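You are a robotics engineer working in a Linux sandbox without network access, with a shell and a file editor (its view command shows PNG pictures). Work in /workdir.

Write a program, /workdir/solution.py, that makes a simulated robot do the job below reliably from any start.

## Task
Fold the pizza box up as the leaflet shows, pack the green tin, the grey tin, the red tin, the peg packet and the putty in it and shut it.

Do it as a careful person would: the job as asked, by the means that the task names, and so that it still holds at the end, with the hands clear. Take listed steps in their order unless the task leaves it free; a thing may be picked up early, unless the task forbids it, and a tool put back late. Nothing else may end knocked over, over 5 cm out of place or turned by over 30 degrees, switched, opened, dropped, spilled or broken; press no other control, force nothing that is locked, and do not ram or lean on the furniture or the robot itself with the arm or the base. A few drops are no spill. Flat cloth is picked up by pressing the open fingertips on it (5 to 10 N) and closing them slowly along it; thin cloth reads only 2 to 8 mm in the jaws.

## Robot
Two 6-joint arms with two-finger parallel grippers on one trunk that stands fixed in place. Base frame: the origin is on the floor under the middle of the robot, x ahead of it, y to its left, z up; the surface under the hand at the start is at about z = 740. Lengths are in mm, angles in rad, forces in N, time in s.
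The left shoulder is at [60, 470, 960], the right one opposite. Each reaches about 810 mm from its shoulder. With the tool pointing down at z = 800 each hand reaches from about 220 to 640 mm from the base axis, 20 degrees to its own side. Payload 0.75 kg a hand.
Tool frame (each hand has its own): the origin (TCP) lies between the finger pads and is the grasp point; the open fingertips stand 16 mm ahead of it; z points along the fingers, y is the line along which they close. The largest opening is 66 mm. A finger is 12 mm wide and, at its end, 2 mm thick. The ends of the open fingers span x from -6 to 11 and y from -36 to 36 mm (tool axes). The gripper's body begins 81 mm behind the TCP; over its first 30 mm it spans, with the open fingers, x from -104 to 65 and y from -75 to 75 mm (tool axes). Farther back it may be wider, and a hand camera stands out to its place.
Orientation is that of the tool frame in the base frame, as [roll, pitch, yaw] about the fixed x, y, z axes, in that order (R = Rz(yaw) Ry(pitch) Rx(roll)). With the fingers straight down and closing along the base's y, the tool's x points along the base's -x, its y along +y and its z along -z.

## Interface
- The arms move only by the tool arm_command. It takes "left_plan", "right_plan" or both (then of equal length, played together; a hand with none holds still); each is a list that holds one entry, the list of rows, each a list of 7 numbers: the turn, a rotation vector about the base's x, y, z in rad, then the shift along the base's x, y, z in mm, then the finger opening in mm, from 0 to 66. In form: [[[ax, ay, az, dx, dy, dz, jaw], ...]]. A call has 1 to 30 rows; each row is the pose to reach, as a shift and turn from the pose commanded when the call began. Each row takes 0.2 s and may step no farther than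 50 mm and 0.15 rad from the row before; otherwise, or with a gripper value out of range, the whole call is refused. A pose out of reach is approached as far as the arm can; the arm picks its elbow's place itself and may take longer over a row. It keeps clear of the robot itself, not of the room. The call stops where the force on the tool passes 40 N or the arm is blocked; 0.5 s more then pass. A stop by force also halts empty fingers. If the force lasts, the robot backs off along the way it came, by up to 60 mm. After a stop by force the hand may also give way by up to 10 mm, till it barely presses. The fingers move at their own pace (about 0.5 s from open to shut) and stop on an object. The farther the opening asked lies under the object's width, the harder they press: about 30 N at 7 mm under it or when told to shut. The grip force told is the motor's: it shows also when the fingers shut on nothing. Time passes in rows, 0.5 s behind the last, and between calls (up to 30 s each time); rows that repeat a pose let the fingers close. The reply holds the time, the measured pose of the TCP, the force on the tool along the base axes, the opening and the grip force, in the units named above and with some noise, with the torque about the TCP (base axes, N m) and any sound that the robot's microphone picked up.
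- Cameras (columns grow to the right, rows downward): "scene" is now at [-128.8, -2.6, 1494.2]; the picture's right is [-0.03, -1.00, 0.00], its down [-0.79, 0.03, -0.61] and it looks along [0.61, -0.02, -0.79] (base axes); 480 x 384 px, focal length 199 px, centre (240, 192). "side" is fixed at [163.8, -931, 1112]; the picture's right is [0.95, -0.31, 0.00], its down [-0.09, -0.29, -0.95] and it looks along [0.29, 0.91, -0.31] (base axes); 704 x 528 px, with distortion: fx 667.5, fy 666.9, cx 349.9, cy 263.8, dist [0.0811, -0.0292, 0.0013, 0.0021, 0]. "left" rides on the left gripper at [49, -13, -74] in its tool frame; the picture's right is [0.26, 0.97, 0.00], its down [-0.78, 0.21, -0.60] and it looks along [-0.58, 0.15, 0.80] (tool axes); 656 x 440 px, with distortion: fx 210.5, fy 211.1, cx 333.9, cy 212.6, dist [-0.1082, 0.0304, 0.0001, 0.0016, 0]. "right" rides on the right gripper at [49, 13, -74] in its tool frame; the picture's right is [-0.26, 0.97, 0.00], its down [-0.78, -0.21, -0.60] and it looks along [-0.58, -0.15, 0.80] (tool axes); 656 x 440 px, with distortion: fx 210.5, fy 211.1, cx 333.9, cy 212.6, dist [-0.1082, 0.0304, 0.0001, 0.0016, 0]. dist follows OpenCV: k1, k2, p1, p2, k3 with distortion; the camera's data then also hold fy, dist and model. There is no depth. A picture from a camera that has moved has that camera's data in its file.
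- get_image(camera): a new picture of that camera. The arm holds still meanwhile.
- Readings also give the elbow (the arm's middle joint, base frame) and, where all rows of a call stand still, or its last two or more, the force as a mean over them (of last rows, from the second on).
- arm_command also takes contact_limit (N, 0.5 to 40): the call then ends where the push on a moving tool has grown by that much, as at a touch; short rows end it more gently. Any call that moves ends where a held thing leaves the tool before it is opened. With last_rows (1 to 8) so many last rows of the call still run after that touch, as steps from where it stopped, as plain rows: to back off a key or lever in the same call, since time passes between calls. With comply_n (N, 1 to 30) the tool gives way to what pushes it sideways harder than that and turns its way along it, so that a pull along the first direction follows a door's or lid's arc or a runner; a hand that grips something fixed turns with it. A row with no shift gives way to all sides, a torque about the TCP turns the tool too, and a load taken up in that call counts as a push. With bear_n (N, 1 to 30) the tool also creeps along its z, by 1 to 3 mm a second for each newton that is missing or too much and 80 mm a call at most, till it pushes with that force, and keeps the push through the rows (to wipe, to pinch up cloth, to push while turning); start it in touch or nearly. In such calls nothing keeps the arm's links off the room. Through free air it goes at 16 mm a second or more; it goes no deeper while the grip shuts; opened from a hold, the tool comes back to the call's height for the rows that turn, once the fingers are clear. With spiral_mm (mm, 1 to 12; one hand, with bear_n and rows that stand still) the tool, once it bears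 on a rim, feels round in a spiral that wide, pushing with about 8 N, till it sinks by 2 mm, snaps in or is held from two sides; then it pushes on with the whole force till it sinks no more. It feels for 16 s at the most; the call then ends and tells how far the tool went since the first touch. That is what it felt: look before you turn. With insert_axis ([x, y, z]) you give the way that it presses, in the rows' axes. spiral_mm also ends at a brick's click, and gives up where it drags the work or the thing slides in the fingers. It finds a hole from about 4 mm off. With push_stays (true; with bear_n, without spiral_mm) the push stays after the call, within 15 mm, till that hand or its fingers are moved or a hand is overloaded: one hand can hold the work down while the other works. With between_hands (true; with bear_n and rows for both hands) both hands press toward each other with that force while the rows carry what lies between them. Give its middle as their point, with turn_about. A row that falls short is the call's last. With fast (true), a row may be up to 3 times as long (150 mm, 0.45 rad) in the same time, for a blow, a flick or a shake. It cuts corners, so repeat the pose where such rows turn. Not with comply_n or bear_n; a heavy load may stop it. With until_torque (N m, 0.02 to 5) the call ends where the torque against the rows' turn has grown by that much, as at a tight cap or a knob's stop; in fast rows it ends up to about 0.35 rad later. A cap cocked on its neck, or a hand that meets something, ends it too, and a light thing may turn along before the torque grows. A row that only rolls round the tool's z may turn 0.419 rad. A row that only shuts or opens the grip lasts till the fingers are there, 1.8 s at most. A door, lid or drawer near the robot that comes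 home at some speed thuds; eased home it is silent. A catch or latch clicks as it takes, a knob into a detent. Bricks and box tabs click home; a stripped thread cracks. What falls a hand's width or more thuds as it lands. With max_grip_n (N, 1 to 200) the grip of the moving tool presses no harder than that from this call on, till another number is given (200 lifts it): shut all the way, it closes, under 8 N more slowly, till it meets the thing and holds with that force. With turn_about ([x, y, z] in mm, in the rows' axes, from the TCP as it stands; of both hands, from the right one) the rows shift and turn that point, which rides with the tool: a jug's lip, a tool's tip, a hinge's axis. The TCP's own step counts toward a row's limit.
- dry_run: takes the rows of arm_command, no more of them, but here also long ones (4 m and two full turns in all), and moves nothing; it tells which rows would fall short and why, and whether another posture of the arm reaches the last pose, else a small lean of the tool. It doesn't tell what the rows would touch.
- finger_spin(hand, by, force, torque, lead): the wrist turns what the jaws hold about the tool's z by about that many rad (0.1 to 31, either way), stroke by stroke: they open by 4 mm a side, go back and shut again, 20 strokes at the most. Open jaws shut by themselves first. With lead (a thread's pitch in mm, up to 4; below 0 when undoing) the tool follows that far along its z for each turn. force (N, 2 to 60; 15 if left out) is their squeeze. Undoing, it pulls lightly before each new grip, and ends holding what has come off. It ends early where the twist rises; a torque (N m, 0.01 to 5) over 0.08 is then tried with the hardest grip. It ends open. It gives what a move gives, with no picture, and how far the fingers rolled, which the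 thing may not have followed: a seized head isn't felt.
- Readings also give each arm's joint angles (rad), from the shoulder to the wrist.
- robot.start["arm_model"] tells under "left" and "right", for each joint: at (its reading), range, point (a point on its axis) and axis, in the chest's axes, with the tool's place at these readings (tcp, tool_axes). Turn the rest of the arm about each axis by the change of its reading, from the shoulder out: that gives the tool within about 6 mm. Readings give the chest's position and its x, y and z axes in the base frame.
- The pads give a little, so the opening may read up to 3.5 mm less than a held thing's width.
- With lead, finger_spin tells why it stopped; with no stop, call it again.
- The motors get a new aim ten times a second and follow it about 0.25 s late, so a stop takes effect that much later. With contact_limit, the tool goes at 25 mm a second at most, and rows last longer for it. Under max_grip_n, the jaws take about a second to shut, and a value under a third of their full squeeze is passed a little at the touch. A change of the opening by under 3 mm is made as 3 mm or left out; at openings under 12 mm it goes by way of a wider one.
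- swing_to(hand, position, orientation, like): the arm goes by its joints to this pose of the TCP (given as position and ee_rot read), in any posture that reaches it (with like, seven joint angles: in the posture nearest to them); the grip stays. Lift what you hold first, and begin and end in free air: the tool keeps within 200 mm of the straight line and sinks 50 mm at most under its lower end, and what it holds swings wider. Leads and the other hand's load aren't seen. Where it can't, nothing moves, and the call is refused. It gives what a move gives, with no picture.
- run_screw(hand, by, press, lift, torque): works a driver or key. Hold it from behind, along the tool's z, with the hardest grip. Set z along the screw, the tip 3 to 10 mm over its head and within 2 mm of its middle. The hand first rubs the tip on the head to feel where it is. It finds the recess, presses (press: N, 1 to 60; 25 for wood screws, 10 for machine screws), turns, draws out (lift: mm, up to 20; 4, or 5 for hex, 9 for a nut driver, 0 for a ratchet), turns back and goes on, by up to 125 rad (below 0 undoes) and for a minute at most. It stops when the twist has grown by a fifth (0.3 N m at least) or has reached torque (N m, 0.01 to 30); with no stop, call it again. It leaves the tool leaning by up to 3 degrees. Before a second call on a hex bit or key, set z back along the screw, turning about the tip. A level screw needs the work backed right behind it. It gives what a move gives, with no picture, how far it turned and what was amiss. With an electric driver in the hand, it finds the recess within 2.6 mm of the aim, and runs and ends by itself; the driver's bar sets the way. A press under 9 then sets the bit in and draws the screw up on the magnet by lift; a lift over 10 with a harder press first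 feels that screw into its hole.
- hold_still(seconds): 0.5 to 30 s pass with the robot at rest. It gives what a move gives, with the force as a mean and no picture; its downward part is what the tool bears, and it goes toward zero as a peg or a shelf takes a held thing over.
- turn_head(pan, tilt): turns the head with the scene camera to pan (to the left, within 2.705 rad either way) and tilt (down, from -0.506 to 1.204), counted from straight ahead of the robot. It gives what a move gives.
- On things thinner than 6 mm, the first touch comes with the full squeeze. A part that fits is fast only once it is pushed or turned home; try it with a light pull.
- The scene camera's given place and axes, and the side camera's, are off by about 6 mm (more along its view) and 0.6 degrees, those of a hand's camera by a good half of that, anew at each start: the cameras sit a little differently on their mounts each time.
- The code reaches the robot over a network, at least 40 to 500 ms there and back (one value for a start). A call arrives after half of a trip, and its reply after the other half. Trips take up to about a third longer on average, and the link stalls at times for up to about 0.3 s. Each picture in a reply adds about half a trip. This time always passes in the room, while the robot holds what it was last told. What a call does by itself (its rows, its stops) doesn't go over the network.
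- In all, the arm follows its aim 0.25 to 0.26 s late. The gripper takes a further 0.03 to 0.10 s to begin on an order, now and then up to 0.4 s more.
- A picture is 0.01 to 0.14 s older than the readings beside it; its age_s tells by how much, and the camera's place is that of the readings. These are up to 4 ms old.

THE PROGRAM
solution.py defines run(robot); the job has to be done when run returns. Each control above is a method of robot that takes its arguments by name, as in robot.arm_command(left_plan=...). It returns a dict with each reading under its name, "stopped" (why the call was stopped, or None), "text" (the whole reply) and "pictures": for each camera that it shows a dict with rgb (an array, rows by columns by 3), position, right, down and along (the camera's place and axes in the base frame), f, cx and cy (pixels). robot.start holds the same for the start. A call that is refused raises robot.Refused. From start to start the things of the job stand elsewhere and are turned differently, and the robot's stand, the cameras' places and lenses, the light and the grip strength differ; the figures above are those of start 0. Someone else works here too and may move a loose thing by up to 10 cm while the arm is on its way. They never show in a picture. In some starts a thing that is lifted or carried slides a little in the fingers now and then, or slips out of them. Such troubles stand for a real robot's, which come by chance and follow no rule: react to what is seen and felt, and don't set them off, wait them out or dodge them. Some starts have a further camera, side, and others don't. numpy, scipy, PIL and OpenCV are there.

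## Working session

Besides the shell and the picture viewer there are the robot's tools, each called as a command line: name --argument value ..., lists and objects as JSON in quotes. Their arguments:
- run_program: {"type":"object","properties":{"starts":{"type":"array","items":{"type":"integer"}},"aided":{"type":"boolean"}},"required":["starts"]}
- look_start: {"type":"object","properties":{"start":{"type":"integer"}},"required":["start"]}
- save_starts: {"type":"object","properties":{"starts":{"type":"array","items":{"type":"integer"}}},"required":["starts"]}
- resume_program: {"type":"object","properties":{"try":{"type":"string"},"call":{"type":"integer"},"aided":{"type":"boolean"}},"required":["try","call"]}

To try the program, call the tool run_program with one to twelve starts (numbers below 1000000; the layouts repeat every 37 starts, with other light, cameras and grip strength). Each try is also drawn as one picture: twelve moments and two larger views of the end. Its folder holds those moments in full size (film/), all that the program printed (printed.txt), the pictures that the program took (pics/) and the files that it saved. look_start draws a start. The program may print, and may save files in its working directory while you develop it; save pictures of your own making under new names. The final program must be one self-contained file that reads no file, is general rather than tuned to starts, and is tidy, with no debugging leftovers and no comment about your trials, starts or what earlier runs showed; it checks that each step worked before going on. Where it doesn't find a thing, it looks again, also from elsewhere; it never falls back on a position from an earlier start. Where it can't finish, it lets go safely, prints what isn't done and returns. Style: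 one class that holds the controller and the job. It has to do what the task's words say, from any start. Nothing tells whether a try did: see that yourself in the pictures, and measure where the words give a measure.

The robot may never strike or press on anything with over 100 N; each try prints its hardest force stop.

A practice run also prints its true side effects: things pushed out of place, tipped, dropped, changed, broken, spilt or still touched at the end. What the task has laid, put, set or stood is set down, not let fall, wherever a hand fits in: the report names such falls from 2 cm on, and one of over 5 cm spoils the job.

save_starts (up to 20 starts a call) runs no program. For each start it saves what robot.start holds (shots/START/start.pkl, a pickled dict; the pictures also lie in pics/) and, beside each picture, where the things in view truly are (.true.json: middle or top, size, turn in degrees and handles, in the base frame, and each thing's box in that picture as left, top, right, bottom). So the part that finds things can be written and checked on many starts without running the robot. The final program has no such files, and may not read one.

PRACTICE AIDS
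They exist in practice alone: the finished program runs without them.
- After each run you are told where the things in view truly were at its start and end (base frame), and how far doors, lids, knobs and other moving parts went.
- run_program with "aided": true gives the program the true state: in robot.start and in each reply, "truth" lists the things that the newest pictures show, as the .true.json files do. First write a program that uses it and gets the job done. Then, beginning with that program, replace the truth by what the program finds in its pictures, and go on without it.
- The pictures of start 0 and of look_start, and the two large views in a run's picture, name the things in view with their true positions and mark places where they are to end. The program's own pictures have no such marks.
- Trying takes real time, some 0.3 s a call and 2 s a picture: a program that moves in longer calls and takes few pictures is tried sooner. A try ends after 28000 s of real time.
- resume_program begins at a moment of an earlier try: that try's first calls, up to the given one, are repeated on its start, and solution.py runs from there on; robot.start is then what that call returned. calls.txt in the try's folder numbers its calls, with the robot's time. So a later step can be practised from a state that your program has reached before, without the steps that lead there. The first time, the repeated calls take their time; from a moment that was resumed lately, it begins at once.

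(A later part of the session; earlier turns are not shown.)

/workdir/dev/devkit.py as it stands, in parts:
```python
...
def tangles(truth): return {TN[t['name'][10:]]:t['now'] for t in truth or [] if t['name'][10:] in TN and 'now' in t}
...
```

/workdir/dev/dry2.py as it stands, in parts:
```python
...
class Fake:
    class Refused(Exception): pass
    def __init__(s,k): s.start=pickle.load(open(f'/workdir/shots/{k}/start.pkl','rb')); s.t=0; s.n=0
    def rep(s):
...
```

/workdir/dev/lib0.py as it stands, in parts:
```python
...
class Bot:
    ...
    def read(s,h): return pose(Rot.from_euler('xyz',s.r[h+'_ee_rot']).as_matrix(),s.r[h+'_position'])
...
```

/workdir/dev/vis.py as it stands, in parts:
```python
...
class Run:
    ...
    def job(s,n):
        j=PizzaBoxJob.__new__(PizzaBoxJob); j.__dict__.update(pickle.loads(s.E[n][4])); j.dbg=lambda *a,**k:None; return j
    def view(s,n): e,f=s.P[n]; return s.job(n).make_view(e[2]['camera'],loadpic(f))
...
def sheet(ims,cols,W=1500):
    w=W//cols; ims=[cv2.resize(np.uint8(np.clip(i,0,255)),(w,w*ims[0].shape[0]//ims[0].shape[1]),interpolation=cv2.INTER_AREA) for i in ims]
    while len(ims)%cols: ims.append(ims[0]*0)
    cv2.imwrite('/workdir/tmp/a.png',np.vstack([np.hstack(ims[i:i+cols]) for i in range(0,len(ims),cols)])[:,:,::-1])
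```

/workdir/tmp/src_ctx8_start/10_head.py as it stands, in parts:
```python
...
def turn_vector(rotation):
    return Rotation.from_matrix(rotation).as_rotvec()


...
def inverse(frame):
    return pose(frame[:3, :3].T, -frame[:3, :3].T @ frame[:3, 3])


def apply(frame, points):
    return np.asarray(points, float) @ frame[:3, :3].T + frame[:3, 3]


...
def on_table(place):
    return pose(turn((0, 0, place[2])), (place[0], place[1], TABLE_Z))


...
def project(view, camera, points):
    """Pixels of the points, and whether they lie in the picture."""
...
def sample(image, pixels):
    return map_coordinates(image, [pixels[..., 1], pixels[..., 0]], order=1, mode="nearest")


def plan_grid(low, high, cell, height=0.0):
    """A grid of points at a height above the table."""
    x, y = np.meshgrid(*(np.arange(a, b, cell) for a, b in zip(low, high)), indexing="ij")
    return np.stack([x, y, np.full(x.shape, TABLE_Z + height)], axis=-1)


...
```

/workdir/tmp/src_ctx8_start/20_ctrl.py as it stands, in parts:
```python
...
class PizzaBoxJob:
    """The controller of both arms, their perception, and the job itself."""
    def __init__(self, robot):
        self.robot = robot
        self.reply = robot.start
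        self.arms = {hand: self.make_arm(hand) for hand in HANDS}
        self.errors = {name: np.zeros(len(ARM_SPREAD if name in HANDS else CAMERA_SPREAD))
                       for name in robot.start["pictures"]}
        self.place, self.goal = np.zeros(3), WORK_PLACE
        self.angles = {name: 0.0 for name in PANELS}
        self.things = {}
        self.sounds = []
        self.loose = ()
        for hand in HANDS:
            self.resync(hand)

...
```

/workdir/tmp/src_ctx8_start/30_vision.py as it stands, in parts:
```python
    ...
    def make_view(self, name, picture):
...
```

```bash
cd /workdir; for d in runs/062_* runs/058_*; do echo $d; grep -E "under|open L|pliers|squeezed|heard|pressed" $d/out.txt | cut -c1-170; done 2>&1 | head -150
```

```text
runs/062_start14
[197] under L [  5.2 187.    3.9] e[0.2 0.2 1.6] g41 f[ 1  5 -1] | NFE=89 NS=84 box=400 -11 741 y-3 t0
[208] open L [ 4.5 86.6 60.9] e[-0.5 -3.2  0. ] g64 f[ 7 -9  2] | FFE=89 NFE=89 NS=88 front=86 inner=8 top=86
[209] pliers L [ 1.  82.   8.7] e[-4.  -4.  -5.3] g40 f[ 2 -4  2] | FFE=90 FS=90 NFE=90 NS=90 front=89 inner=51 top=97
[210] squeezed L [ 1.7 93.3  5.6] e[-3.3  7.3 -8.4] g9 f[-4  6  7] | FS=89 NS=88 front=90 inner=110 top=70
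[211] squeezed L [ 1.7 93.6  5.6] e[-3.3  1.6 -7.4] g9 f[-6  9  0] | inner=109 top=72
[212] squeezed L [ 1.9 95.2  6.5] e[-3.1  3.2 -6.5] g12 f[-10  14   3] | FS=90 back=0.7 box=400 -11 742 y-3 t0 front=91 inner=108 top=73
[223] pressed L [ 0.6 90.3 58.3] e[ 0.6 -1.9  3.3] g65 f[ 3 -1 33] | FS=89 back=-0 box=401 -12 742 y-4 t0 front=90 inner=107 top=71
[233] pressed L [ 0.2 91.1 58.4] e[ 0.2 -1.1  3.4] g66 f[ 5 -4 34] | FS=88 box=402 -12 741 y-4 t0
[243] pressed L [-1.1 91.9 58.2] e[-1.1 -0.3  3.2] g65 f[ 1  2 34] | inner=106
[253] pressed L [ 2.2 93.9 58.1] e[2.2 1.7 3.1] g66 f[ 4 -4 35] | box=403 -13 741 y-4 t0 inner=105
runs/062_start15
[138] under L [  3.5 186.6   3.5] e[-1.5 -0.2  1.2] g40 f[-5  9 -2] | NFE=89 NS=86 inner=1
[149] open L [ 4.  86.4 61.5] e[-1.  -3.4  0.6] g64 f[ 7 -9  1] | FFE=89 NFE=89 NS=86 front=85 inner=28 top=68
[150] pliers L [ 1.3 82.1 11.2] e[-3.7 -3.9 -2.8] g40 f[ 1 -3  3] | FFE=90 FS=90 NFE=90 NS=90 front=89 inner=56 top=93
[151] squeezed L [ 2.2 92.9  9.3] e[-2.8  6.9 -4.7] g9 f[-3  4 11] | front=90 inner=111 top=69
[152] squeezed L [ 2.1 93.2  9.3] e[-2.9  1.2 -3.7] g9 f[-6  9  4] | front=91 inner=110 top=71
  ** call 153 heard click, click
[153] squeezed L [ 2.1 94.7  9.1] e[-2.9  2.7 -3.9] g12 f[-10  14   4] | box=391 -10 742 y-1 t0 inner=101 top=80
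[163] pressed L [-0.9 92.6 54.9] e[-0.9  0.4 -0.1] g66 f[ 0 -2 28] | box=392 -10 742 y-1 t0 front=90 inner=89 top=91
runs/062_start16
[170] under L [  4.9 186.5   4.9] e[-0.1 -0.3  2.6] g40 f[-6 10 -1] | NFE=89 NS=86
[185] under L [  3.7 185.6   5. ] e[-1.3 -1.2  2.8] g40 f[-1  6 -1] | front=0 inner=-0 top=6
[196] open L [ 4.6 87.3 61. ] e[-0.4 -2.5  0.1] g64 f[ 3 -3  1] | FFE=89 NFE=89 NS=88 front=86 inner=8 top=85
[197] pliers L [ 2.2 82.3 10.7] e[-2.8 -3.7 -3.3] g40 f[ 3 -5  2] | FFE=90 FS=90 NFE=90 NS=90 front=89 inner=52 top=97
[198] squeezed L [ 2.8 92.6  9.1] e[-2.2  6.6 -4.9] g9 f[-2  2 12] | FS=89 NS=89 front=90 inner=111 top=69
[199] squeezed L [ 2.7 92.9  9.1] e[-2.3  0.9 -3.9] g9 f[-8 11  4] | front=91 inner=108 top=72
  ** call 200 heard click, click
[200] squeezed L [ 3.  94.5  8.5] e[-2.   2.5 -4.5] g13 f[-10  16   3] | box=386 -18 741 y3 t0 inner=100 top=80
[210] pressed L [-0.9 90.3 56.2] e[-0.9 -1.9  1.2] g66 f[ 6 -4 32] | box=386 -18 742 y3 t0 front=90 inner=89 top=90
runs/062_start17
[125] under L [  4.8 185.2   3.6] e[-0.2 -1.6  1.3] g41 f[-4  8 -1] | NFE=88 NS=84
[136] open L [ 5.1 87.6 60.6] e[ 0.1 -2.2 -0.3] g64 f[ 7 -8  1] | FFE=89 FS=89 NFE=89 NS=89 front=88 inner=8 top=84
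[137] pliers L [ 1.5 83.9 12.3] e[-3.5 -2.1 -1.7] g40 f[ 1 -4  5] | FFE=90 FS=90 NFE=90 NS=90 front=89 inner=55 top=97
[138] squeezed L [ 1.6 86.2 10.9] e[-3.4  0.2 -3.1] g20 f[ 0 -1 10] | FFE=91 FS=89 NFE=91 NS=89 front=91 inner=86 top=79
[139] squeezed L [ 1.8 92.5 11.8] e[-3.2  0.5 -1.2] g9 f[-8  9  6] | FFE=90 NFE=90 NS=88 box=390 -14 741 y2 t0 front=90 inner=111 top=69
[140] squeezed L [ 1.9 94.1 11.2] e[-3.1  2.1 -1.8] g13 f[-11  14   8] | NS=89 front=91 inner=103 top=78
  ** call 141 heard click, click
[151] pressed L [ 1.2 92.1 55.5] e[ 1.2 -0.1  0.5] g66 f[ 3 -1 31] | box=390 -14 742 y2 t0 front=90 inner=89 top=90
runs/062_start18
[186] under L [  4.8 185.7   3.6] e[-0.2 -1.1  1.3] g40 f[-2  6 -2] | FS=86 NFE=86 NS=85 front=1
[197] open L [ 5.  87.2 60.8] e[ 0.  -2.6 -0.1] g64 f[ 7 -9  1] | FFE=89 FS=88 NFE=89 NS=88 front=86 inner=9 top=84
[198] pliers L [ 1.5 83.9 12. ] e[-3.5 -2.1 -2. ] g39 f[ 1 -3  4] | FFE=90 FS=90 NFE=90 NS=90 front=89 inner=55 top=97
[199] squeezed L [ 2.4 92.3 11. ] e[-2.6  6.3 -3. ] g9 f[-3  3 13] | FS=89 NS=89 front=90 inner=111 top=69
[200] squeezed L [ 2.4 92.6 11. ] e[-2.6  0.6 -2. ] g9 f[-8  9  6] | front=91 inner=109 top=71
  ** call 201 heard click, click
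[201] squeezed L [ 2.7 93.7 10.4] e[-2.3  1.7 -2.6] g13 f[-11  15   6] | box=394 -15 741 y4 t0 inner=100 top=80
[211] pressed L [-0.  91.5 55.4] e[-0.  -0.7  0.4] g66 f[ 3 -1 31] | box=394 -15 742 y4 t0 front=90 inner=89 top=90
runs/062_start19
[159] under L [  4.7 186.2   4.9] e[-0.3 -0.6  2.6] g41 f[-5 10  0] | NFE=89 NS=86 front=1
[170] open L [ 5.1 87.  60.6] e[ 0.1 -2.8 -0.3] g64 f[ 7 -9  0] | FFE=89 FS=89 NFE=89 NS=89 front=86 inner=8 top=86
[171] pliers L [ 1.2 81.5 10.8] e[-3.8 -4.5 -3.2] g40 f[ 1 -3  2] | FFE=90 FS=90 NFE=90 NS=90 front=89 inner=51 top=97
[172] squeezed L [ 1.  86.5  8.9] e[-4.   0.5 -5.1] g22 f[-2  0  8] | FFE=91 FS=89 NFE=91 NS=89 box=395 -15 741 y0 t0 front=91 inner=86 top=80
[173] squeezed L [ 1.5 93.1  9.3] e[-3.5  1.1 -3.7] g9 f[-8 11  5] | FFE=90 NFE=90 inner=111 top=69
[174] squeezed L [ 1.7 94.8  8.6] e[-3.3  2.8 -4.4] g13 f[-11  14   6] | inner=102 top=78
  ** call 175 heard click, click
[185] pressed L [-1.3 91.  56.3] e[-1.3 -1.2  1.3] g66 f[ 0 -2 30] | box=395 -16 742 y-1 t0 front=90 inner=89 top=90
runs/062_start2
[118] under L [  5.3 187.7   3.3] e[0.3 0.9 1.1] g40 f[-5  9 -2] | NFE=89 NS=87 front=1
[129] open L [ 5.  86.4 60.5] e[ 0.  -3.4 -0.4] g64 f[ 6 -8  0] | FFE=90 FS=87 NFE=90 front=87 inner=26 top=69
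[130] pliers L [ 3.1 83.6 12.4] e[-1.9 -2.4 -1.6] g40 f[ 1 -3  5] | FS=90 NS=90 front=89 inner=53 top=97
[131] squeezed L [ 4.  93.9 11.7] e[-1.   7.9 -2.3] g9 f[-4  5 14] | box=390 -12 741 y2 t0 front=90 inner=111 top=69
[132] squeezed L [ 4.  94.2 11.5] e[-1.   2.2 -1.5] g9 f[-8 11  7] | front=91 inner=108 top=72
  ** call 133 heard click, click
[133] squeezed L [ 4.5 95.5 10.9] e[-0.5  3.5 -2.1] g13 f[-12  17   8] | inner=101 top=80
[143] pressed L [ 1.6 92.6 55.9] e[1.6 0.4 0.9] g66 f[ 6 -5 32] | box=391 -12 742 y2 t0 front=90 inner=89 top=91
runs/062_start37
[218] under L [  3.7 194.1  -0. ] e[-1.3  7.3 -2.3] g40 f[-5 12 -5] | NS=87
[233] under L [  3.7 194.2   0.2] e[-1.3  7.4 -2.1] g40 f[-5 11 -4] |
[248] under L [  3.6 194.2   0.2] e[-1.4  7.4 -2.1] g40 f[-6 12 -4] |
[263] under L [  4.3 185.6   3.4] e[-0.7 -1.2  1.1] g40 f[-3  8 -1] | box=403 -11 741 y3 t0
runs/062_start38
[178] under L [  2.6 187.6   3.7] e[-2.4  0.8  1.4] g40 f[-7 11  0] | NFE=89 NS=84 box=398 -13 741 y4 t0 front=0.7
[193] under L [  6.4 185.9   3.1] e[ 1.4 -0.9  0.8] g41 f[-3  7 -1] | box=399 -13 741 y4 t0 inner=-0.6
[204] open L [ 6.  87.7 60.3] e[ 1.  -2.  -0.6] g64 f[ 6 -8  1] | FFE=89 FS=88 NFE=89 NS=88 front=86 inner=9 top=85
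[205] pliers L [ 1.8 85.4 11. ] e[-3.2 -0.6 -3. ] g40 f[ 2 -3  4] | FFE=90 FS=90 NFE=90 NS=90 front=89 inner=55 top=97
[206] squeezed L [ 3.1 93.4 10.4] e[-1.9  7.4 -3.6] g9 f[-4  4  9] | FS=89 NS=89 box=399 -14 741 y4 t0 front=90 inner=111 top=69
[207] squeezed L [ 3.1 93.7 10.4] e[-1.9  1.7 -2.6] g9 f[-7  8  4] | inner=109 top=71
  ** call 208 heard click, click
[208] squeezed L [ 3.3 95.1 10. ] e[-1.7  3.1 -3. ] g13 f[-12  16   5] | box=400 -14 741 y4 t0 front=91 inner=101 top=79
[218] pressed L [ 0.4 91.9 55.3] e[ 0.4 -0.3  0.3] g65 f[ 2  0 27] | back=-0.8 box=399 -14 742 y4 t0 front=90 inner=89 top=91
runs/062_start40
[149] under L [  5.5 187.5   2.6] e[0.5 0.7 0.3] g40 f[ 1  7 -2] | FS=86 NFE=89 NS=85
[160] open L [ 5.5 87.3 61.1] e[ 0.5 -2.5  0.2] g64 f[ 7 -9  1] | FFE=91 FS=87 NFE=93 NS=86 front=88 inner=23 top=70
[161] pliers L [ 1.4 83.9  9.8] e[-3.6 -2.1 -4.2] g40 f[-1 -1  2] | FFE=90 FS=90 NFE=90 NS=90 front=89 inner=53 top=97
[162] squeezed L [ 2.6 94.4  8.2] e[-2.4  8.4 -5.8] g9 f[-4  2 12] | FS=89 NS=89 front=90 inner=111 top=69
[163] squeezed L [ 2.5 94.6  8.2] e[-2.5  2.6 -4.8] g9 f[-6 10  3] | front=91 inner=109 top=71
  ** call 164 heard click, click
[164] squeezed L [ 2.7 96.2  7.7] e[-2.3  4.2 -5.3] g13 f[-10  13   3] | box=395 -5 741 y0 t0 inner=101 top=80
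[174] pressed L [-1.6 92.  55.5] e[-1.6 -0.2  0.5] g66 f[ 0  0 30] | inner=89 top=90
runs/062_start6
[160] under L [  5.2 186.6   3.5] e[ 0.2 -0.2  1.3] g40 f[ 0  6 -3] | NFE=89 NS=86
[171] open L [ 4.5 87.4 60.4] e[-0.5 -2.4 -0.5] g64 f[ 7 -8  1] | FFE=89 FS=87 NFE=89 box=383 -14 741 y-1 t0 front=84 inner=27 top=71
[172] pliers L [ 0.5 82.9 10.6] e[-4.5 -3.1 -3.4] g40 f[-1 -1  3] | FFE=90 FS=90 NFE=90 NS=90 front=89 inner=56 top=94
[173] squeezed L [ 1.3 93.1  8.6] e[-3.7  7.1 -5.4] g9 f[-2  2 10] | NS=89 front=90 inner=112 top=69
[174] squeezed L [ 1.3 93.4  8.5] e[-3.7  1.4 -4.5] g9 f[-9 11  5] | NS=90 front=91 inner=109 top=71
  ** call 175 heard click, click
[175] squeezed L [ 2.1 94.5  8.3] e[-2.9  2.5 -4.7] g12 f[-10  14   3] | box=384 -14 742 y-1 t0 inner=101 top=80
[185] pressed L [-0.9 91.7 55.5] e[-0.9 -0.5  0.5] g66 f[ 4 -5 34] | front=90 inner=88 top=91
runs/062_start8
[187] under L [  6.2 188.7   3. ] e[1.2 1.9 0.7] g40 f[-2  8 -3] | NBE=-2.0 NFE=89 NS=85 box=391 -9 741 y2 t0
[198] open L [ 4.9 86.7 61.1] e[-0.1 -3.1  0.2] g64 f[ 6 -8  2] | FFE=89 FS=88 NFE=89 NS=88 front=87 inner=8 top=83
[199] pliers L [ 2.1 83.1 11.1] e[-2.9 -2.9 -2.9] g39 f[-1  0  3] | FFE=90 FS=90 NFE=90 NS=90 front=89 inner=53 top=97
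[200] squeezed L [ 2.7 93.7  9.9] e[-2.3  7.7 -4.1] g9 f[-2  4 13] | front=90 inner=111 top=69
[201] squeezed L [ 2.8 93.9  9.8] e[-2.2  1.9 -3.2] g9 f[-6 10  4] | front=91 inner=109 top=71
  ** call 202 heard click, click
[202] squeezed L [ 3.3 95.3  9. ] e[-1.7  3.3 -4. ] g13 f[-10  15   4] | inner=101 top=80
[212] pressed L [-0.3 92.6 56. ] e[-0.3  0.4  1. ] g66 f[ 0  2 29] | box=392 -10 741 y1 t0 inner=90 top=90
runs/058_start10
[163] under L [  3.9 185.    4.9] e[-1.1 -1.8  2.7] g41 f[-1  6  0] | front=0 inner=-1.6 top=8
[174] open L [ 5.3 86.4 61.1] e[ 0.3 -3.4  0.2] g64 f[ 8 -9  0] | FFE=91 FS=88 NFE=91 NS=88 front=88 inner=11 top=81
[175] pliers L [ 1.3 82.6 12.4] e[-3.7 -3.4 -1.6] g40 f[ 0 -4  4] | FFE=90 FS=90 NFE=90 NS=90 front=89 inner=53 top=97
[176] squeezed L [ 2.8 92.5 11.4] e[-2.2  6.5 -2.6] g9 f[-3  4 12] | FS=89 NS=89 front=90 inner=111 top=69
[177] squeezed L [ 2.9 93.1 11.6] e[-2.1  1.1 -1.4] g9 f[-7 11  5] | front=91 inner=109 top=71
  ** call 178 heard click, click
[178] squeezed L [ 3.1 94.4 11. ] e[-1.9  2.4 -2. ] g13 f[-11  14   6] | inner=100 top=80
[188] pressed L [-0.5 90.2 55.7] e[-0.5 -2.   0.7] g66 f[ 5 -5 29] | back=-1.6 box=409 -14 743 y-1 t1 front=89 inner=88 top=92
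runs/058_start11
[155] under L [  5.1 185.7   3.9] e[ 0.1 -1.1  1.6] g41 f[-2  5 -3] | front=0 inner=-1.4 top=9
[166] open L [ 5.1 85.4 61.2] e[ 0.1 -4.4  0.3] g64 f[ 8 -9  0] | FFE=97 FS=86 NFE=97 NS=86 front=90 inner=19 top=71
[167] pliers L [ 1.3 81.3 10.1] e[-3.7 -4.7 -3.9] g40 f[ 0 -2  2] | FFE=90 FS=90 NFE=90 NS=90 front=89 inner=51 top=96
[168] squeezed L [ 1.8 87.5  8.2] e[-3.2  1.5 -5.8] g21 f[-2  1  8] | FFE=91 FS=89 NFE=91 NS=89 front=91 inner=88 top=78
[169] squeezed L [ 2.7 93.6  8.1] e[-2.3  1.6 -4.9] g9 f[-8 10  4] | FFE=90 FS=88 NFE=90 inner=109 top=71
[170] squeezed L [ 2.7 95.3  7.5] e[-2.3  3.3 -5.5] g13 f[-11  14   3] | FS=89 inner=105 top=75
  ** call 180 heard click, click
[181] pressed L [-0.4 92.6 55.4] e[-0.4  0.4  0.4] g64 f[ 2  0 31] | FFE=91 NFE=91 box=393 -5 741 y-1 t0 inner=90 top=90
runs/058_start12
[151] under L [  4.8 185.6   4. ] e[-0.2 -1.2  1.8] g40 f[-1  5 -2] | front=0 inner=-1.5 top=10
[162] open L [ 5.8 87.2 61.9] e[ 0.8 -2.6  1. ] g64 f[ 7 -8  0] | FFE=91 FS=86 NFE=91 NS=86 front=86 inner=21 top=74
[163] pliers L [ 1.9 81.9 11.2] e[-3.1 -4.1 -2.8] g40 f[ 1 -4  3] | FFE=90 FS=90 NFE=90 NS=90 front=89 inner=52 top=96
[164] squeezed L [ 3.4 93.4  9.7] e[-1.6  7.4 -4.3] g9 f[-4  5 10] | FS=89 NS=89 front=90 inner=111 top=69
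[165] squeezed L [ 3.3 93.6  9.6] e[-1.7  1.6 -3.4] g9 f[-7  9  4] | inner=109 top=71
  ** call 166 heard click, click
[166] squeezed L [ 3.8 95.1  9. ] e[-1.2  3.1 -4. ] g13 f[-10  15   5] | box=398 -14 741 y-1 t0 front=91 inner=101 top=80
[176] pressed L [-0.5 90.1 56. ] e[-0.5 -2.1  1. ] g65 f[ 3 -3 28] | back=-0.6 box=398 -15 742 y-1 t0 front=90 inner=89 top=90
runs/058_start13
[162] under L [  4.4 184.7   4.1] e[-0.6 -2.1  1.8] g40 f[ 0  6 -1] | front=0 inner=-1.5 top=9
[173] open L [ 5.4 87.3 62.1] e[ 0.4 -2.5  1.2] g64 f[ 6 -9  1] | FFE=94 FS=86 NFE=94 NS=86 front=88 inner=21 top=71
[174] pliers L [ 2.2 83.  12.4] e[-2.8 -3.  -1.6] g40 f[ 0 -3  4] | FFE=90 FS=90 NFE=90 NS=90 front=89 inner=53 top=97
[175] squeezed L [ 2.4 87.2 11.8] e[-2.6  1.2 -2.2] g20 f[-2  3 12] | FS=89 NFE=91 NS=89 front=91 inner=89 top=78
[176] squeezed L [ 2.7 92.6 11.7] e[-2.3  0.6 -1.3] g9 f[-7 10  6] | NFE=90 inner=108 top=72
  ** call 177 heard click, click
[177] squeezed L [ 2.7 94.2 11.1] e[-2.3  2.2 -1.9] g13 f[-11  14   6] | inner=101 top=80
[187] pressed L [ 0.5 92.3 55.1] e[0.5 0.1 0.1] g66 f[ 6 -6 31] | back=-0.6 box=389 -11 742 y0 t0 front=90 inner=88 top=91
runs/058_start2
[110] under L [  5.3 185.3   4.4] e[ 0.3 -1.5  2.1] g40 f[ 0  5 -3] | front=0 inner=-1.5 top=13
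[121] open L [ 6.  86.6 61.5] e[ 1.  -3.2  0.6] g64 f[ 7 -9  1] | FFE=91 FS=88 NFE=92 NS=88 front=88 inner=11 top=81
[122] pliers L [ 1.7 83.8 10.3] e[-3.3 -2.2 -3.7] g40 f[ 0 -3  3] | FFE=90 FS=90 NFE=90 NS=90 front=89 inner=53 top=97
[123] squeezed L [ 2.3 93.9  8.7] e[-2.7  7.9 -5.3] g9 f[-5  5 10] | FS=89 NS=89 front=90 inner=111 top=69
[124] squeezed L [ 2.3 94.1  8.6] e[-2.7  2.1 -4.4] g9 f[-9 12  5] | front=91 inner=108 top=72
```

```bash
cd /workdir; cat dev/vis.py; cat dev/ed.py; cat dev/at.py; sed -n 212,222p runs/062_start37/calls.txt | cut -c1-200
```

```text
"""helpers to reload views + job state from a run"""
import sys; sys.path.insert(0,'/workdir/dev')
from devkit import *
import devkit
class Run:
    def __init__(s,pat):
        s.d=sorted(glob.glob(f'/workdir/runs/{pat}'))[0]; s.L=pickle.load(open(s.d+'/log.pkl','rb')); s.name=s.d.split('/')[-1]
        P=[e for e in s.L if e[1]=='get_image']; fs=sorted(glob.glob(s.d+'/pics/*.png'),key=lambda f:int(os.path.basename(f).split('_')[0]))[-len(P):]
        s.P={e[0]:(e,f) for e,f in zip(P,fs)}; s.E={e[0]:e for e in s.L}
    def job(s,n):
        j=PizzaBoxJob.__new__(PizzaBoxJob); j.__dict__.update(pickle.loads(s.E[n][4])); j.dbg=lambda *a,**k:None; return j
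    def view(s,n): e,f=s.P[n]; return s.job(n).make_view(e[2]['camera'],loadpic(f))
    def truth(s,n):
        K={}
        for e in s.L:
            if e[0]<=n: K.update({t['name']:t for t in e[3].get('truth') or []})
        return K
    def thing(s,n,name,j=None):
        t=s.truth(n)[name]; return devkit._tomine(j or s.job(n),[*t['centre'][:2],np.radians(t['yaw'])])
def sheet(ims,cols,W=1500):
    w=W//cols; ims=[cv2.resize(np.uint8(np.clip(i,0,255)),(w,w*ims[0].shape[0]//ims[0].shape[1]),interpolation=cv2.INTER_AREA) for i in ims]
    while len(ims)%cols: ims.append(ims[0]*0)
    cv2.imwrite('/workdir/tmp/a.png',np.vstack([np.hstack(ims[i:i+cols]) for i in range(0,len(ims),cols)])[:,:,::-1])
def sub(p,*pairs):
    import glob; p=glob.glob('/workdir/src/'+p+'*')[0] if '/' not in p else p
    s=open(p).read()
    for a,b in pairs:
        if isinstance(a,tuple): i=s.index(a[0]); k=s.index(a[1],i) if a[1] else len(s); s=s[:i]+b+s[k:]; continue
        assert a in s,a
        s=s.replace(a,b)
    open(p,'w').write(s)
"""at.py run call : make the state after that call (from the log) the resume checkpoint"""
import sys,glob,pickle
run=sorted(glob.glob(f'/workdir/runs/{sys.argv[1]}*'))[0]; L=pickle.load(open(run+'/log.pkl','rb'))
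e=[e for e in L if e[0]==int(sys.argv[2])][0]; d=pickle.loads(e[4]); assert 'left_position' in e[3],e[1]
d['reply']=e[3]; pickle.dump(d,open('/workdir/tmp/ck.pkl','wb')); open('/workdir/dev/resume.txt','w').write('/workdir/tmp/ck.pkl'); print('resume',run.split('/')[-1],e[0])
212 551.4 s get_image
213 553.2 s hold_still
214 558.0 s arm_command
215 561.1 s arm_command
216 563.3 s arm_command
217 566.4 s arm_command
218 568.5 s arm_command
219 573.7 s arm_command
220 576.8 s arm_command
221 579.1 s arm_command
222 580.5 s arm_command
```

```bash
cd /workdir; cat > tmp/fp.py <<'E'
from vis import *
import re
for d in sorted(glob.glob('runs/062_*')):
    R=Run(d[5:]); ns=[int(x) for x in re.findall(r'\[(\d+)\] under',open(d+'/out.txt').read())]
    for n in ns:
        out=[]
        for k in (n-4,n-2,n-1,n):
            j=R.job(k); j.reply=R.E[k][3]; T=inverse(j.box())@j.tip('left'); g=j.gap('left')
            o=apply(T,[(0,g/2,0),(0,-g/2,0)]); o=o[np.argsort(-o[:,1])]
            ta=tangles(R.E[k][3]['truth'])
            out.append('v%.0f z%.1f/%.1f F%s %.1f %.1f %.1f'%(o[0,1],o[0,2],o[1,2],np.round(j.reply['left_wrist_force'][1:]).astype(int),ta.get('front',0),ta.get('top',0),ta.get('inner',0)))
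        print(d[14:],n,'OK ' if tangles(R.E[n+1][3]['truth']).get('front',0)>20 else 'BAD',' | '.join(out))
E
./py tmp/fp.py
```

```text
14 197 OK  v215 z6.5/12.1 F[-1  2] 0.0 -0.0 -0.0 | v207 z1.1/6.8 F[ 7 -2] 0.1 -0.0 -0.0 | v214 z6.0/11.8 F[1 2] -0.0 0.1 0.2 | v207 z1.1/6.7 F[ 5 -1] 0.0 0.1 0.2
15 138 OK  v215 z8.3/13.9 F[-1  2] 0.0 -0.0 -0.0 | v206 z0.6/6.3 F[ 7 -2] 0.1 -0.0 -0.0 | v213 z5.2/10.6 F[2 2] -0.0 0.3 0.5 | v206 z0.8/6.1 F[ 9 -2] 0.2 0.3 0.5
16 170 BAD v215 z9.9/15.3 F[-2  2] 0.0 -0.0 -0.0 | v207 z1.6/7.2 F[ 7 -1] 0.1 -0.0 -0.0 | v214 z4.3/9.7 F[4 1] -0.0 0.1 0.2 | v206 z2.1/7.7 F[10 -1] 0.2 0.1 0.2
16 185 OK  v215 z11.3/16.7 F[-1  2] 0.6 5.0 -1.5 | v206 z1.6/7.2 F[ 8 -2] 0.4 5.1 -1.5 | v215 z5.0/10.5 F[2 2] 0.4 7.5 0.6 | v205 z2.2/7.9 F[ 6 -1] -0.0 6.2 -0.1
17 125 OK  v217 z10.0/15.5 F[-1  2] 0.1 -0.0 -0.0 | v206 z0.4/6.2 F[ 7 -3] 0.2 -0.0 -0.0 | v216 z4.0/9.5 F[3 3] -0.0 0.1 0.2 | v206 z0.7/6.5 F[ 8 -1] 0.1 0.1 0.2
18 186 OK  v217 z8.5/13.9 F[0 3] 0.1 -0.1 -0.0 | v206 z0.3/5.9 F[ 6 -3] 0.3 -0.1 -0.0 | v212 z4.4/9.7 F[3 2] -0.0 0.1 0.2 | v206 z0.9/6.4 F[ 6 -2] 0.5 0.1 0.2
19 159 OK  v217 z7.8/13.2 F[-1  2] 0.1 -0.1 -0.1 | v206 z1.7/7.4 F[7 0] 0.2 -0.1 -0.1 | v214 z4.3/9.8 F[4 2] 0.3 0.1 0.2 | v206 z2.1/7.7 F[10  0] 0.5 0.1 0.2
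2 118 OK  v218 z7.7/13.2 F[-1  3] 0.0 -0.0 -0.0 | v208 z0.7/6.1 F[ 9 -1] 0.3 -0.0 -0.0 | v214 z4.7/10.2 F[2 3] 0.3 0.0 0.1 | v207 z0.6/6.1 F[ 9 -2] 0.5 0.0 0.1
37 218 BAD v216 z8.6/14.0 F[-1  2] 0.0 -0.1 -0.0 | v214 z-1.5/3.7 F[10 -3] 0.0 -0.1 -0.0 | v214 z5.0/10.4 F[2 2] 0.0 -0.1 -0.0 | v214 z-2.6/2.6 F[12 -5] -0.0 -0.0 0.0
37 233 BAD v218 z8.3/14.1 F[-1  2] 0.0 -0.0 0.0 | v214 z-1.4/3.8 F[11 -3] 0.0 -0.0 0.0 | v215 z4.3/9.8 F[3 2] 0.0 -0.0 0.0 | v214 z-2.3/2.7 F[11 -4] 0.0 -0.0 0.0
37 248 BAD v216 z8.7/14.1 F[-2  3] 0.0 -0.0 0.0 | v214 z-1.9/3.3 F[10 -2] 0.0 -0.0 0.0 | v215 z3.9/9.3 F[3 1] 0.0 -0.0 0.0 | v214 z-2.4/2.7 F[12 -4] 0.0 -0.0 0.0
37 263 BAD v215 z8.8/14.3 F[0 3] 0.1 -0.0 0.0 | v215 z-1.7/3.5 F[11 -4] 0.1 -0.0 0.0 | v212 z5.1/10.7 F[2 2] 0.1 -0.0 0.0 | v205 z0.5/6.3 F[ 8 -1] 0.2 -0.0 0.0
38 178 BAD v217 z7.0/12.5 F[-2  3] 0.1 -0.1 -0.0 | v207 z-0.0/5.4 F[8 0] 0.1 -0.1 -0.0 | v214 z5.4/11.0 F[2 2] 0.1 -0.1 -0.0 | v208 z1.0/6.4 F[11  0] 0.7 -0.1 -0.0
38 193 OK  v218 z9.4/14.9 F[0 2] 0.2 7.2 -1.5 | v206 z-0.2/5.6 F[ 6 -2] -0.0 7.2 -1.4 | v215 z4.2/9.6 F[3 2] -0.0 9.6 0.7 | v206 z0.2/6.0 F[ 7 -1] -0.0 6.8 -0.6
40 149 OK  v216 z9.1/14.5 F[-1  2] 0.0 -0.0 -0.0 | v207 z-0.3/5.2 F[ 7 -4] 0.0 -0.0 -0.0 | v214 z3.9/9.3 F[4 3] 0.3 0.0 0.1 | v207 z-0.2/5.4 F[ 7 -2] 0.3 0.0 0.1
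6 160 OK  v216 z8.1/13.5 F[0 1] 0.0 -0.0 -0.0 | v207 z1.1/6.6 F[ 9 -2] 0.2 -0.0 -0.0 | v214 z4.3/9.7 F[2 1] 0.3 0.1 0.2 | v206 z0.7/6.4 F[ 6 -3] 0.4 0.1 0.2
8 187 OK  v219 z8.2/13.8 F[1 2] 0.2 -0.1 -0.0 | v209 z-0.4/5.1 F[ 7 -3] 0.2 -0.1 -0.0 | v214 z4.6/10.2 F[3 3] 0.1 -0.0 0.1 | v208 z0.3/5.7 F[ 8 -3] 0.2 -0.0 0.1
```

```bash
cd /workdir; cat > tmp/q.py <<'E'
from vis import *
R=Run('062_start37')
for k in range(214,219):
    e=R.E[k]; j=R.job(k); j.reply=e[3]; T=inverse(j.box())@j.tip('left'); A=inverse(j.box())@j.aim('left')
    print(k,T[:3,3],A[:3,3],np.degrees(turn_vector(T[:3,:3]@A[:3,:3].T)),e[3]['left_wrist_force'],e[3]['left_wrist_torque'],e[3]['right_wrist_force'],[ (t['centre'],t['yaw']) for t in e[3]['truth'] if t['name']=='pizza box'])
print(R.E[216][3]['text'][:900])
print([k for k in R.P if 205<k<230])
sheet([R.view(k).colour for k in (211,212)]+[cv2.imread(R.P[271][1])[:,:,::-1]],2)
np.set_printoptions(precision=3); print(j.errors['left'])
E
./py tmp/q.py
```

```text
214 [  5.6 196.3  11.3] [  5.  196.8  11.8] [-0.1  0.1 -0.1] [0.1, -1.1, 2.4] [0.07, 0.05, 0.0] [-3.2, -3.8, 3.6] [([405.0, -10.0, 741.0], -177.0)]
215 [  4.3 197.6   9.9] [  5.  196.8  11.8] [ 0.   0.3 -0.1] [0.1, -0.8, 1.7] [0.06, 0.03, -0.01] [2.7, 1.0, 24.6] [([405.0, -10.0, 741.0], -177.0)]
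216 [  5.8 193.5   1.1] [  5.  186.8   2.3] [0.6 0.4 0.5] [-2.4, 9.8, -3.3] [0.21, 0.26, -0.09] [1.1, -1.0, 25.1] [([405.0, -10.0, 741.0], -177.0)]
217 [  5.3 194.8   7.7] [  5.  195.8   6.8] [-0.1 -0.2 -0.2] [-3.0, 2.3, 2.3] [0.06, 0.06, 0.07] [1.5, -0.3, 24.6] [([405.0, -10.0, 741.0], -177.0)]
218 [  3.7 194.1  -0. ] [  5.  186.8   2.3] [0.6 0.7 0.5] [-5.4, 12.3, -4.6] [-0.02, 0.04, -0.04] [1.6, -1.9, 24.4] [([405.0, -10.0, 741.0], -177.0)]
time: 563.3
left_position: [404.7, 187.1, 759.2]
left_ee_rot: [-2.979, -0.011, -3.021]
left_wrist_force: [-2.4, 9.8, -3.3]
left_wrist_torque: [0.21, 0.26, -0.09]
left_finger_gap: 40.6
left_grasp_force: 4.7
left_joint angles: [0.63, 0.599, 0.0, 1.785, 0.206, 0.663, 0.595]
left_elbow: [236.0, 341.0, 1174.0]
right_position: [387.7, -63.9, 752.7]
right_ee_rot: [2.508, 0.115, -3.133]
right_wrist_force: [1.1, -1.0, 25.1]
right_wrist_torque: [0.36, 0.29, -0.15]
right_finger_gap: 0.0
right_grasp_force: 25.9
right_joint angles: [0.747, 0.705, 0.0, 1.778, 1.258, 0.407, -0.428]
right_elbow: [236.1, -307.1, 1149.9]
left joints allow a turn about the tool's z of: [3.665, -2.443]
chest position: [-0.3, 0.2, 959.9]
chest axes: [[1.0, 0.0, 0.0004], [0.0, 1.0, -0.0002], [-0.0004, 0.0002, 1.0]]
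head pan, tilt: [0.058, 1.025]
stops so far: 3, the hardest at 40 N
[211, 212, 227, 228]
[ 0.015  0.007 -0.004 -0.046  0.021 -0.008  2.979 -0.313 -0.516 -0.004 -0.001  2.927  1.399 -1.63  -0.     0.003  0.003]
```

View /workdir/tmp/a.png

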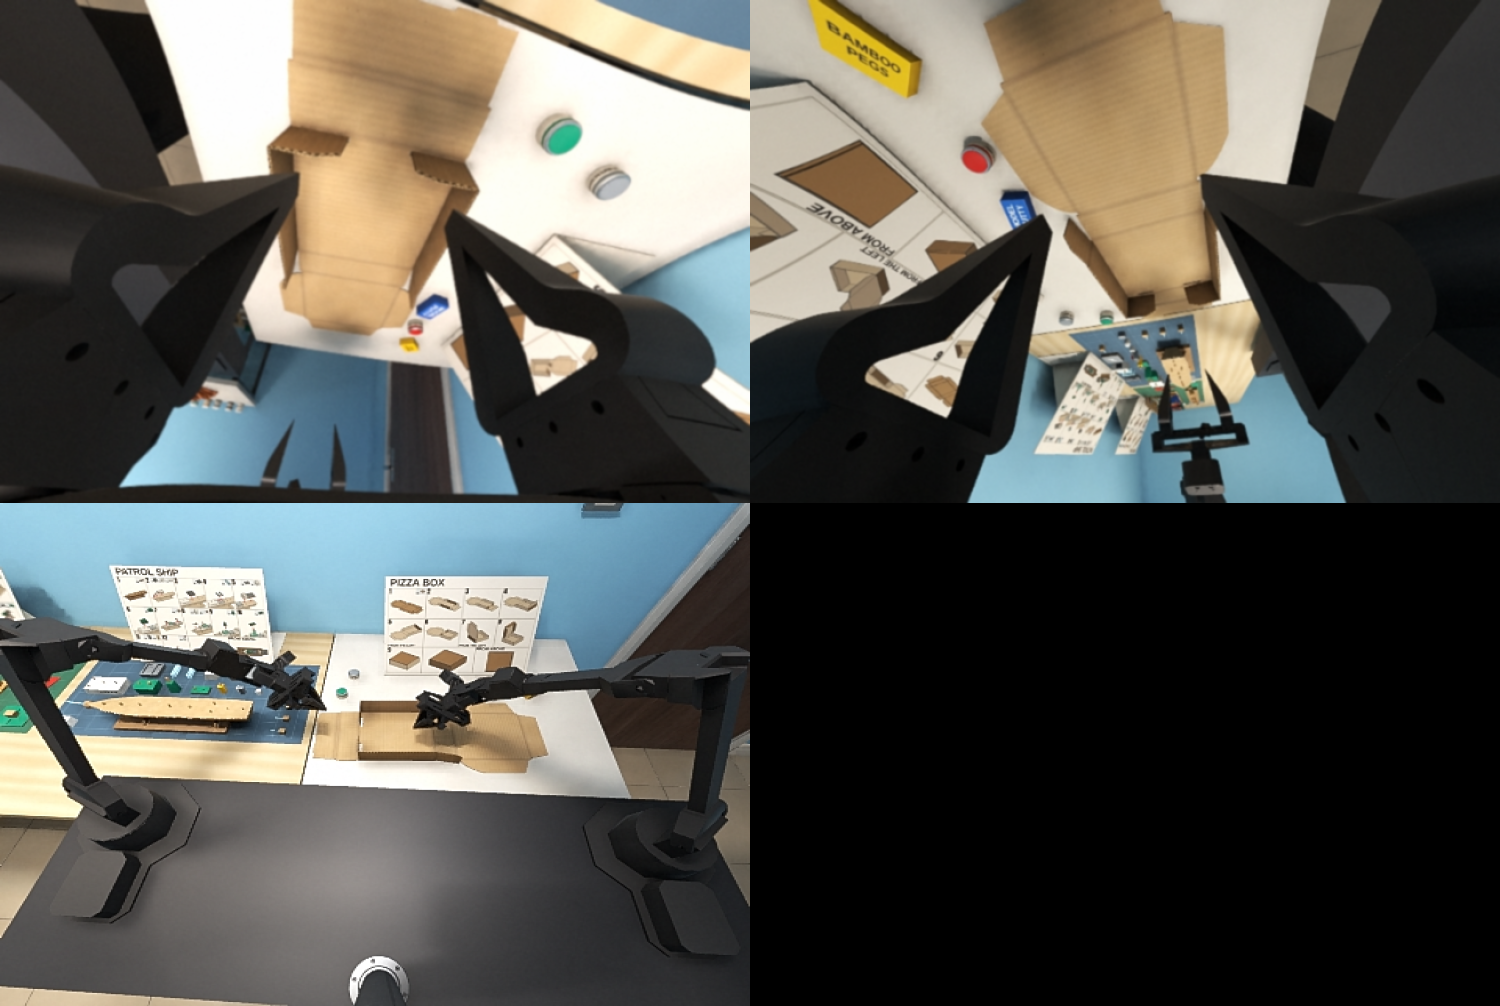

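```bash
cd /workdir; ls shots | tr '\n' ' '; cat > tmp/q.py <<'E'
from vis import *
ims=[]
class Rb: pass
for k in range(20):
    st=pickle.load(open(f'shots/{k}/start.pkl','rb')); r=Rb(); r.start=st; j=PizzaBoxJob(r)
    v=j.make_view('scene',st['pictures']['scene']); g=plan_grid((150,-750),(800,600),3.0)
    px,seen=project(v,v.told,g); im=np.dstack([sample(np.float32(st['pictures']['scene']['rgb'][...,c]),px) for c in range(3)])*seen[...,None]
    im=np.ascontiguousarray(im[::-1,::-1]).astype(np.uint8)
    P=lambda x,y:(int((600-y)/3),int((800-x)/3))
    for p in PANELS.values(): cv2.polylines(im,[np.int32([P(*q[:2]) for q in apply(on_table(WORK_PLACE),p.outline)])],True,(255,0,0),1)
    cv2.putText(im,str(k),(5,20),0,.7,(255,0,255),2); ims.append(im)
sheet(ims,4,1800)
E
./py tmp/q.py
```

```text
0 1 10 11 12 13 14 15 16 17 18 19 2 3 4 5 6 7 8 9 
```

View /workdir/tmp/a.png

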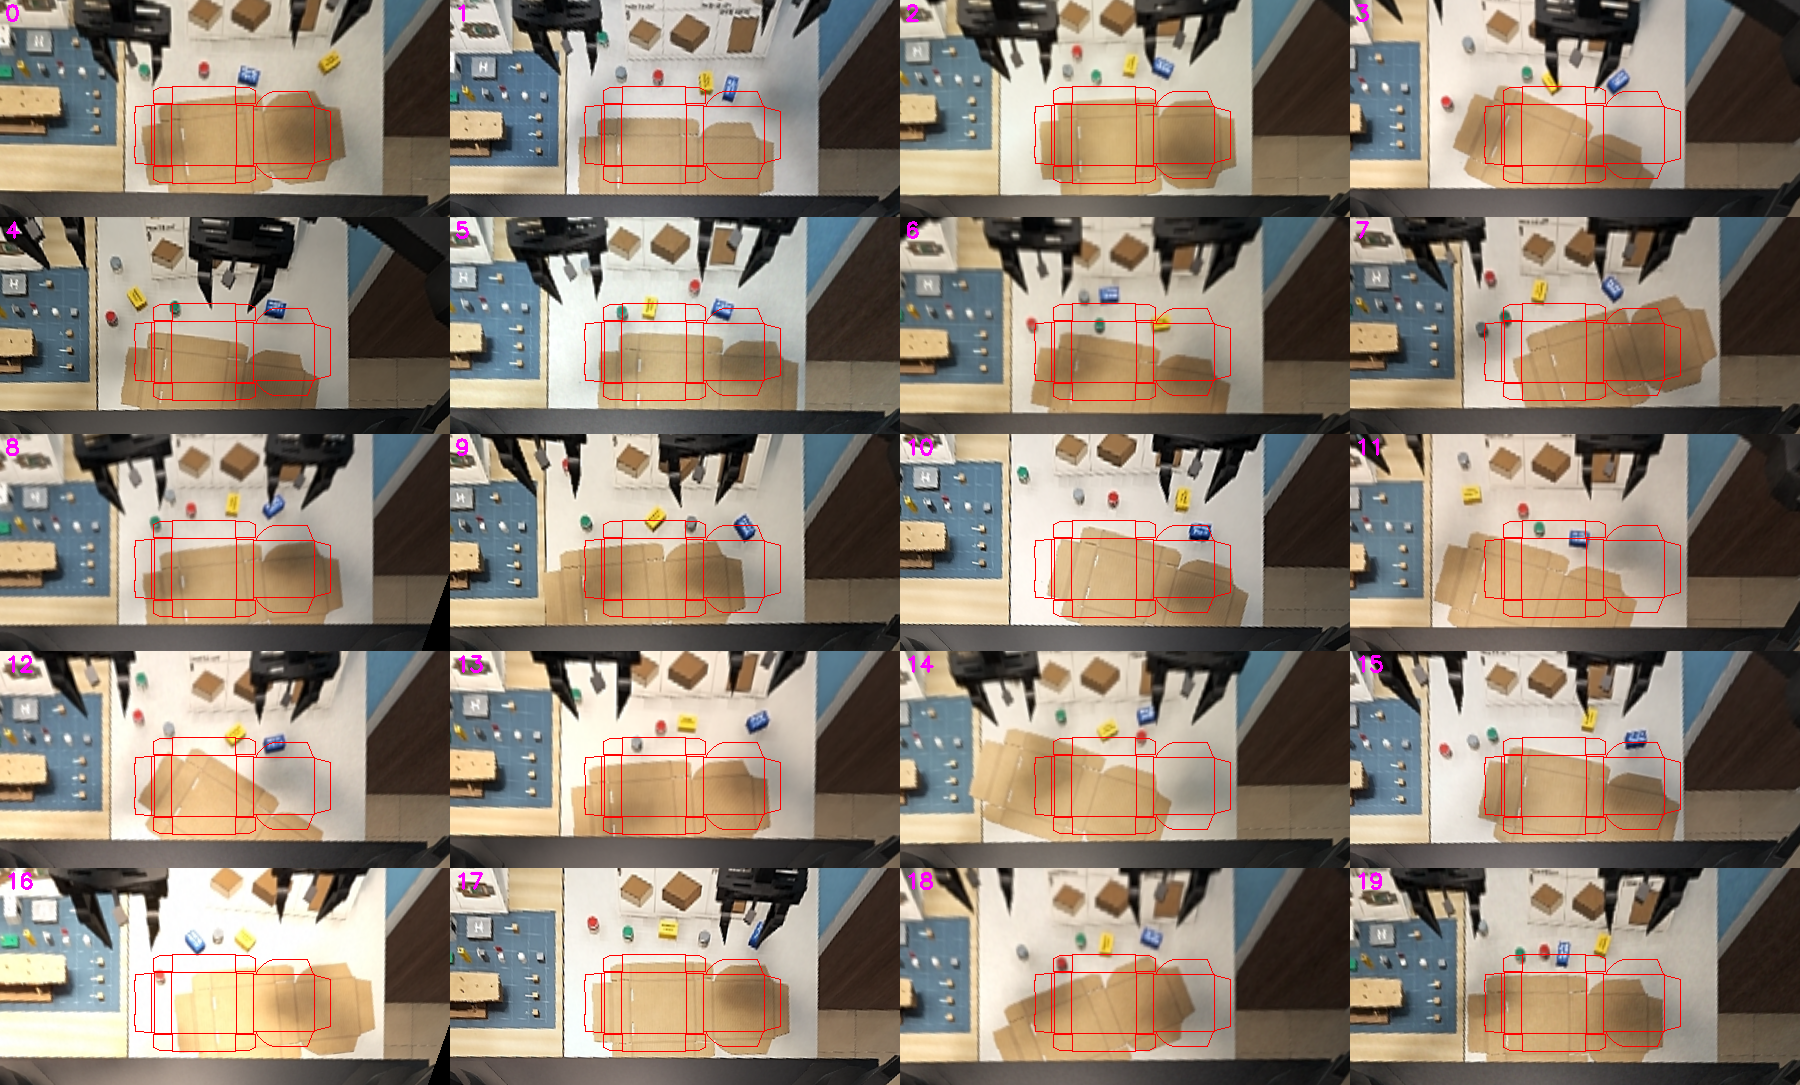

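```bash
cd /workdir; cat dev/dry2.py; (time python3 dev/dry2.py "[0]" 2 13 0,0,0) 2>&1 | tail -40
```

```text
"""dry2.py layouts [first last] [dx,dy,ddeg]: whole job on a fake robot; reach and clearance warnings"""
import sys; sys.path.insert(0,'/workdir/dev')
from devkit import *
import devkit,io,contextlib
from scipy.spatial import cKDTree
src=open('/workdir/dev/dry.py').read(); exec(src[src.index('def cloud'):src.index('def note')])
first,last=(int(sys.argv[2]),int(sys.argv[3])) if len(sys.argv)>3 else (0,99)
if len(sys.argv)>4: WORK_PLACE+=np.array(eval(sys.argv[4]))*(1,1,np.pi/180)
HB=float(os.environ.get('HB',12)); V=os.environ.get('V',''); PACK_PLACE[:2]=eval(os.environ.get('PP','PACK_PLACE[:2]'))
class Fake:
    class Refused(Exception): pass
    def __init__(s,k): s.start=pickle.load(open(f'/workdir/shots/{k}/start.pkl','rb')); s.t=0; s.n=0
    def rep(s):
        r=dict(s.start); s.n+=1; r['heard']=os.environ.get('HEARD','click click'); r['stopped']=None
        for h in HANDS:
            T=j.chain(h,j.arms[h].joints)[0]@pose(None,-TIP); r[h+'_position']=T[:3,3]; r[h+'_ee_rot']=Rotation.from_matrix(T[:3,:3]).as_euler('xyz'); r[h+'_finger_gap']=max(j.arms[h].jaw,j.width)
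        return r
    def arm_command(s,**k):
        s.t+=.5+.2*max(len(v[0]) for n,v in k.items() if n.endswith('plan'))
        for n,v in k.items():
            if n.endswith('plan'):
                p=np.vstack([np.zeros(7),v[0]]); R=Rotation.from_rotvec(p[:,:3]); a=(R[1:]*R[:-1].inv()).magnitude().max(); d=np.linalg.norm(np.diff(p[:,3:6],axis=0),axis=1).max()
                if a>.15 or d>50: print('ROW TOO LONG',j.title,n,a,d)
        return s.rep()
    def hold_still(s,seconds): s.t+=seconds; return s.rep()
    def swing_to(s,**k): return s.rep()
class J(PizzaBoxJob):
    width=2; pics=0
    def dbg(s,tag,*a,**k):
        if tag.startswith('plan') and 'p' in V: print('   ',tag)
    def make_view(s,*a): pass
    def look(s,n): s.pics+=1
    def find_blank(s,v): s.place=s.true.copy(); return 1
    def calibrate(s,v): return [1]
    def fit_box(s,v,m):
        if np.hypot(*(s.place-s.goal)[:2])<20: s.place=s.goal.copy()
        return 1
    def spot(s,n,*a): return s.world[n],1
    def glance(s,h,n,p): s.things[n]=s.world[n]=p; return True
    def plan_carry(s,n,t): p=super().plan_carry(n,t); s.width=p.width-1; return p
    def carry(s,*a): super().carry(*a); s.width=2
    def note(s,k,v,lim,txt):
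        k=(s.title,)+k
        if v<lim and v<s.worst.get(k,(1e9,))[0]: s.worst[k]=(v,txt)
    def play(s,rows,**o):
        n=max(map(len,rows.values()))
        for i in sorted({*range(0,n,2),n-1}) if n and first<=s.k else ():
            B={h:body(h,rows[h][i].pose,rows[h][i].jaw) if h in rows else body(h) for h in HANDS}
            for h in rows:
                T=rows[h][i].pose; P,t=B[h]; at=apply(inverse(s.box()),T[:3,3]).round()
                s.note((h,'slack'),s.slack(h,T),-.03,f'{s.joints_for(h,T).round(2)} {at}')
                z=np.where(t>0,P[:,2]-740,99); s.note((h,'table'),z.min(),10,f'{NM[t[z.argmin()]]} {at}')
                d=np.hypot(np.maximum(P[:,0]-STAND_X,0),np.maximum(np.abs(P[:,2]-STAND_Z+8)-8,0)); s.note((h,'stand'),d.min(),8,f'{NM[t[d.argmin()]]} {at}')
                d=np.where(P[:,2]<1050,max(615,T[0,3]+25)+.45*(P[:,2]-740)-P[:,0],99); s.note((h,'leaflet'),d.min(),5,f'{NM[t[d.argmin()]]} {at}')
                Q=apply(inverse(s.box()),P[t>0])
                for name,F in panel_frames(s.angles).items() if 'b' in V else ():
                    L=apply(inverse(F),Q); d=np.where(within(PANELS[name].outline,L),np.abs(L[:,2]-1.4),99); s.note((h,name),d.min(),4,f'{NM[t[t>0][d.argmin()]]} {at}')
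            d,k=cKDTree(B['left'][0]).query(B['right'][0],distance_upper_bound=HB); m=d.argmin()
            if d[m]<HB: s.note(('both','hands'),d[m],HB,f"L {NM[B['left'][1][k[m]]]} R {NM[B['right'][1][m]]} {[apply(inverse(s.box()),rows[h][i].pose[:3,3]).round().tolist() for h in rows]}")
        return super().play(rows,**o)
for L in eval(sys.argv[1]):
    t0=time.time(); f=Fake(L); j=J(f); T={t['name']:t for g in glob.glob(f'/workdir/shots/{L}/pics/*.true.json') for t in json.load(open(g))['things']}
    b=T['pizza box']; j.true=np.array([*b['centre'][:2],np.radians(b['yaw']%360-180)]); j.worst={}
    j.world={n:np.array([*T[n]['centre'][:2],np.radians(T[n]['yaw'])*(not THINGS[n].round)]) for n in THINGS}
    for j.k,(j.title,step) in enumerate(j.steps()[:last+1]):
        try: step()
        except Setback as e: print('SETBACK',L,j.title,e)
    print('layout',L,'calls',f.n,'time',round(f.t),'pics',j.pics,'cpu',round(time.time()-t0))
    for k,v in j.worst.items(): print('  ',*k,'%.2f'%v[0],v[1])
layout 0 calls 187 time 570 pics 52 cpu 4

real	0m4.729s
user	0m4.898s
sys	0m0.032s
```

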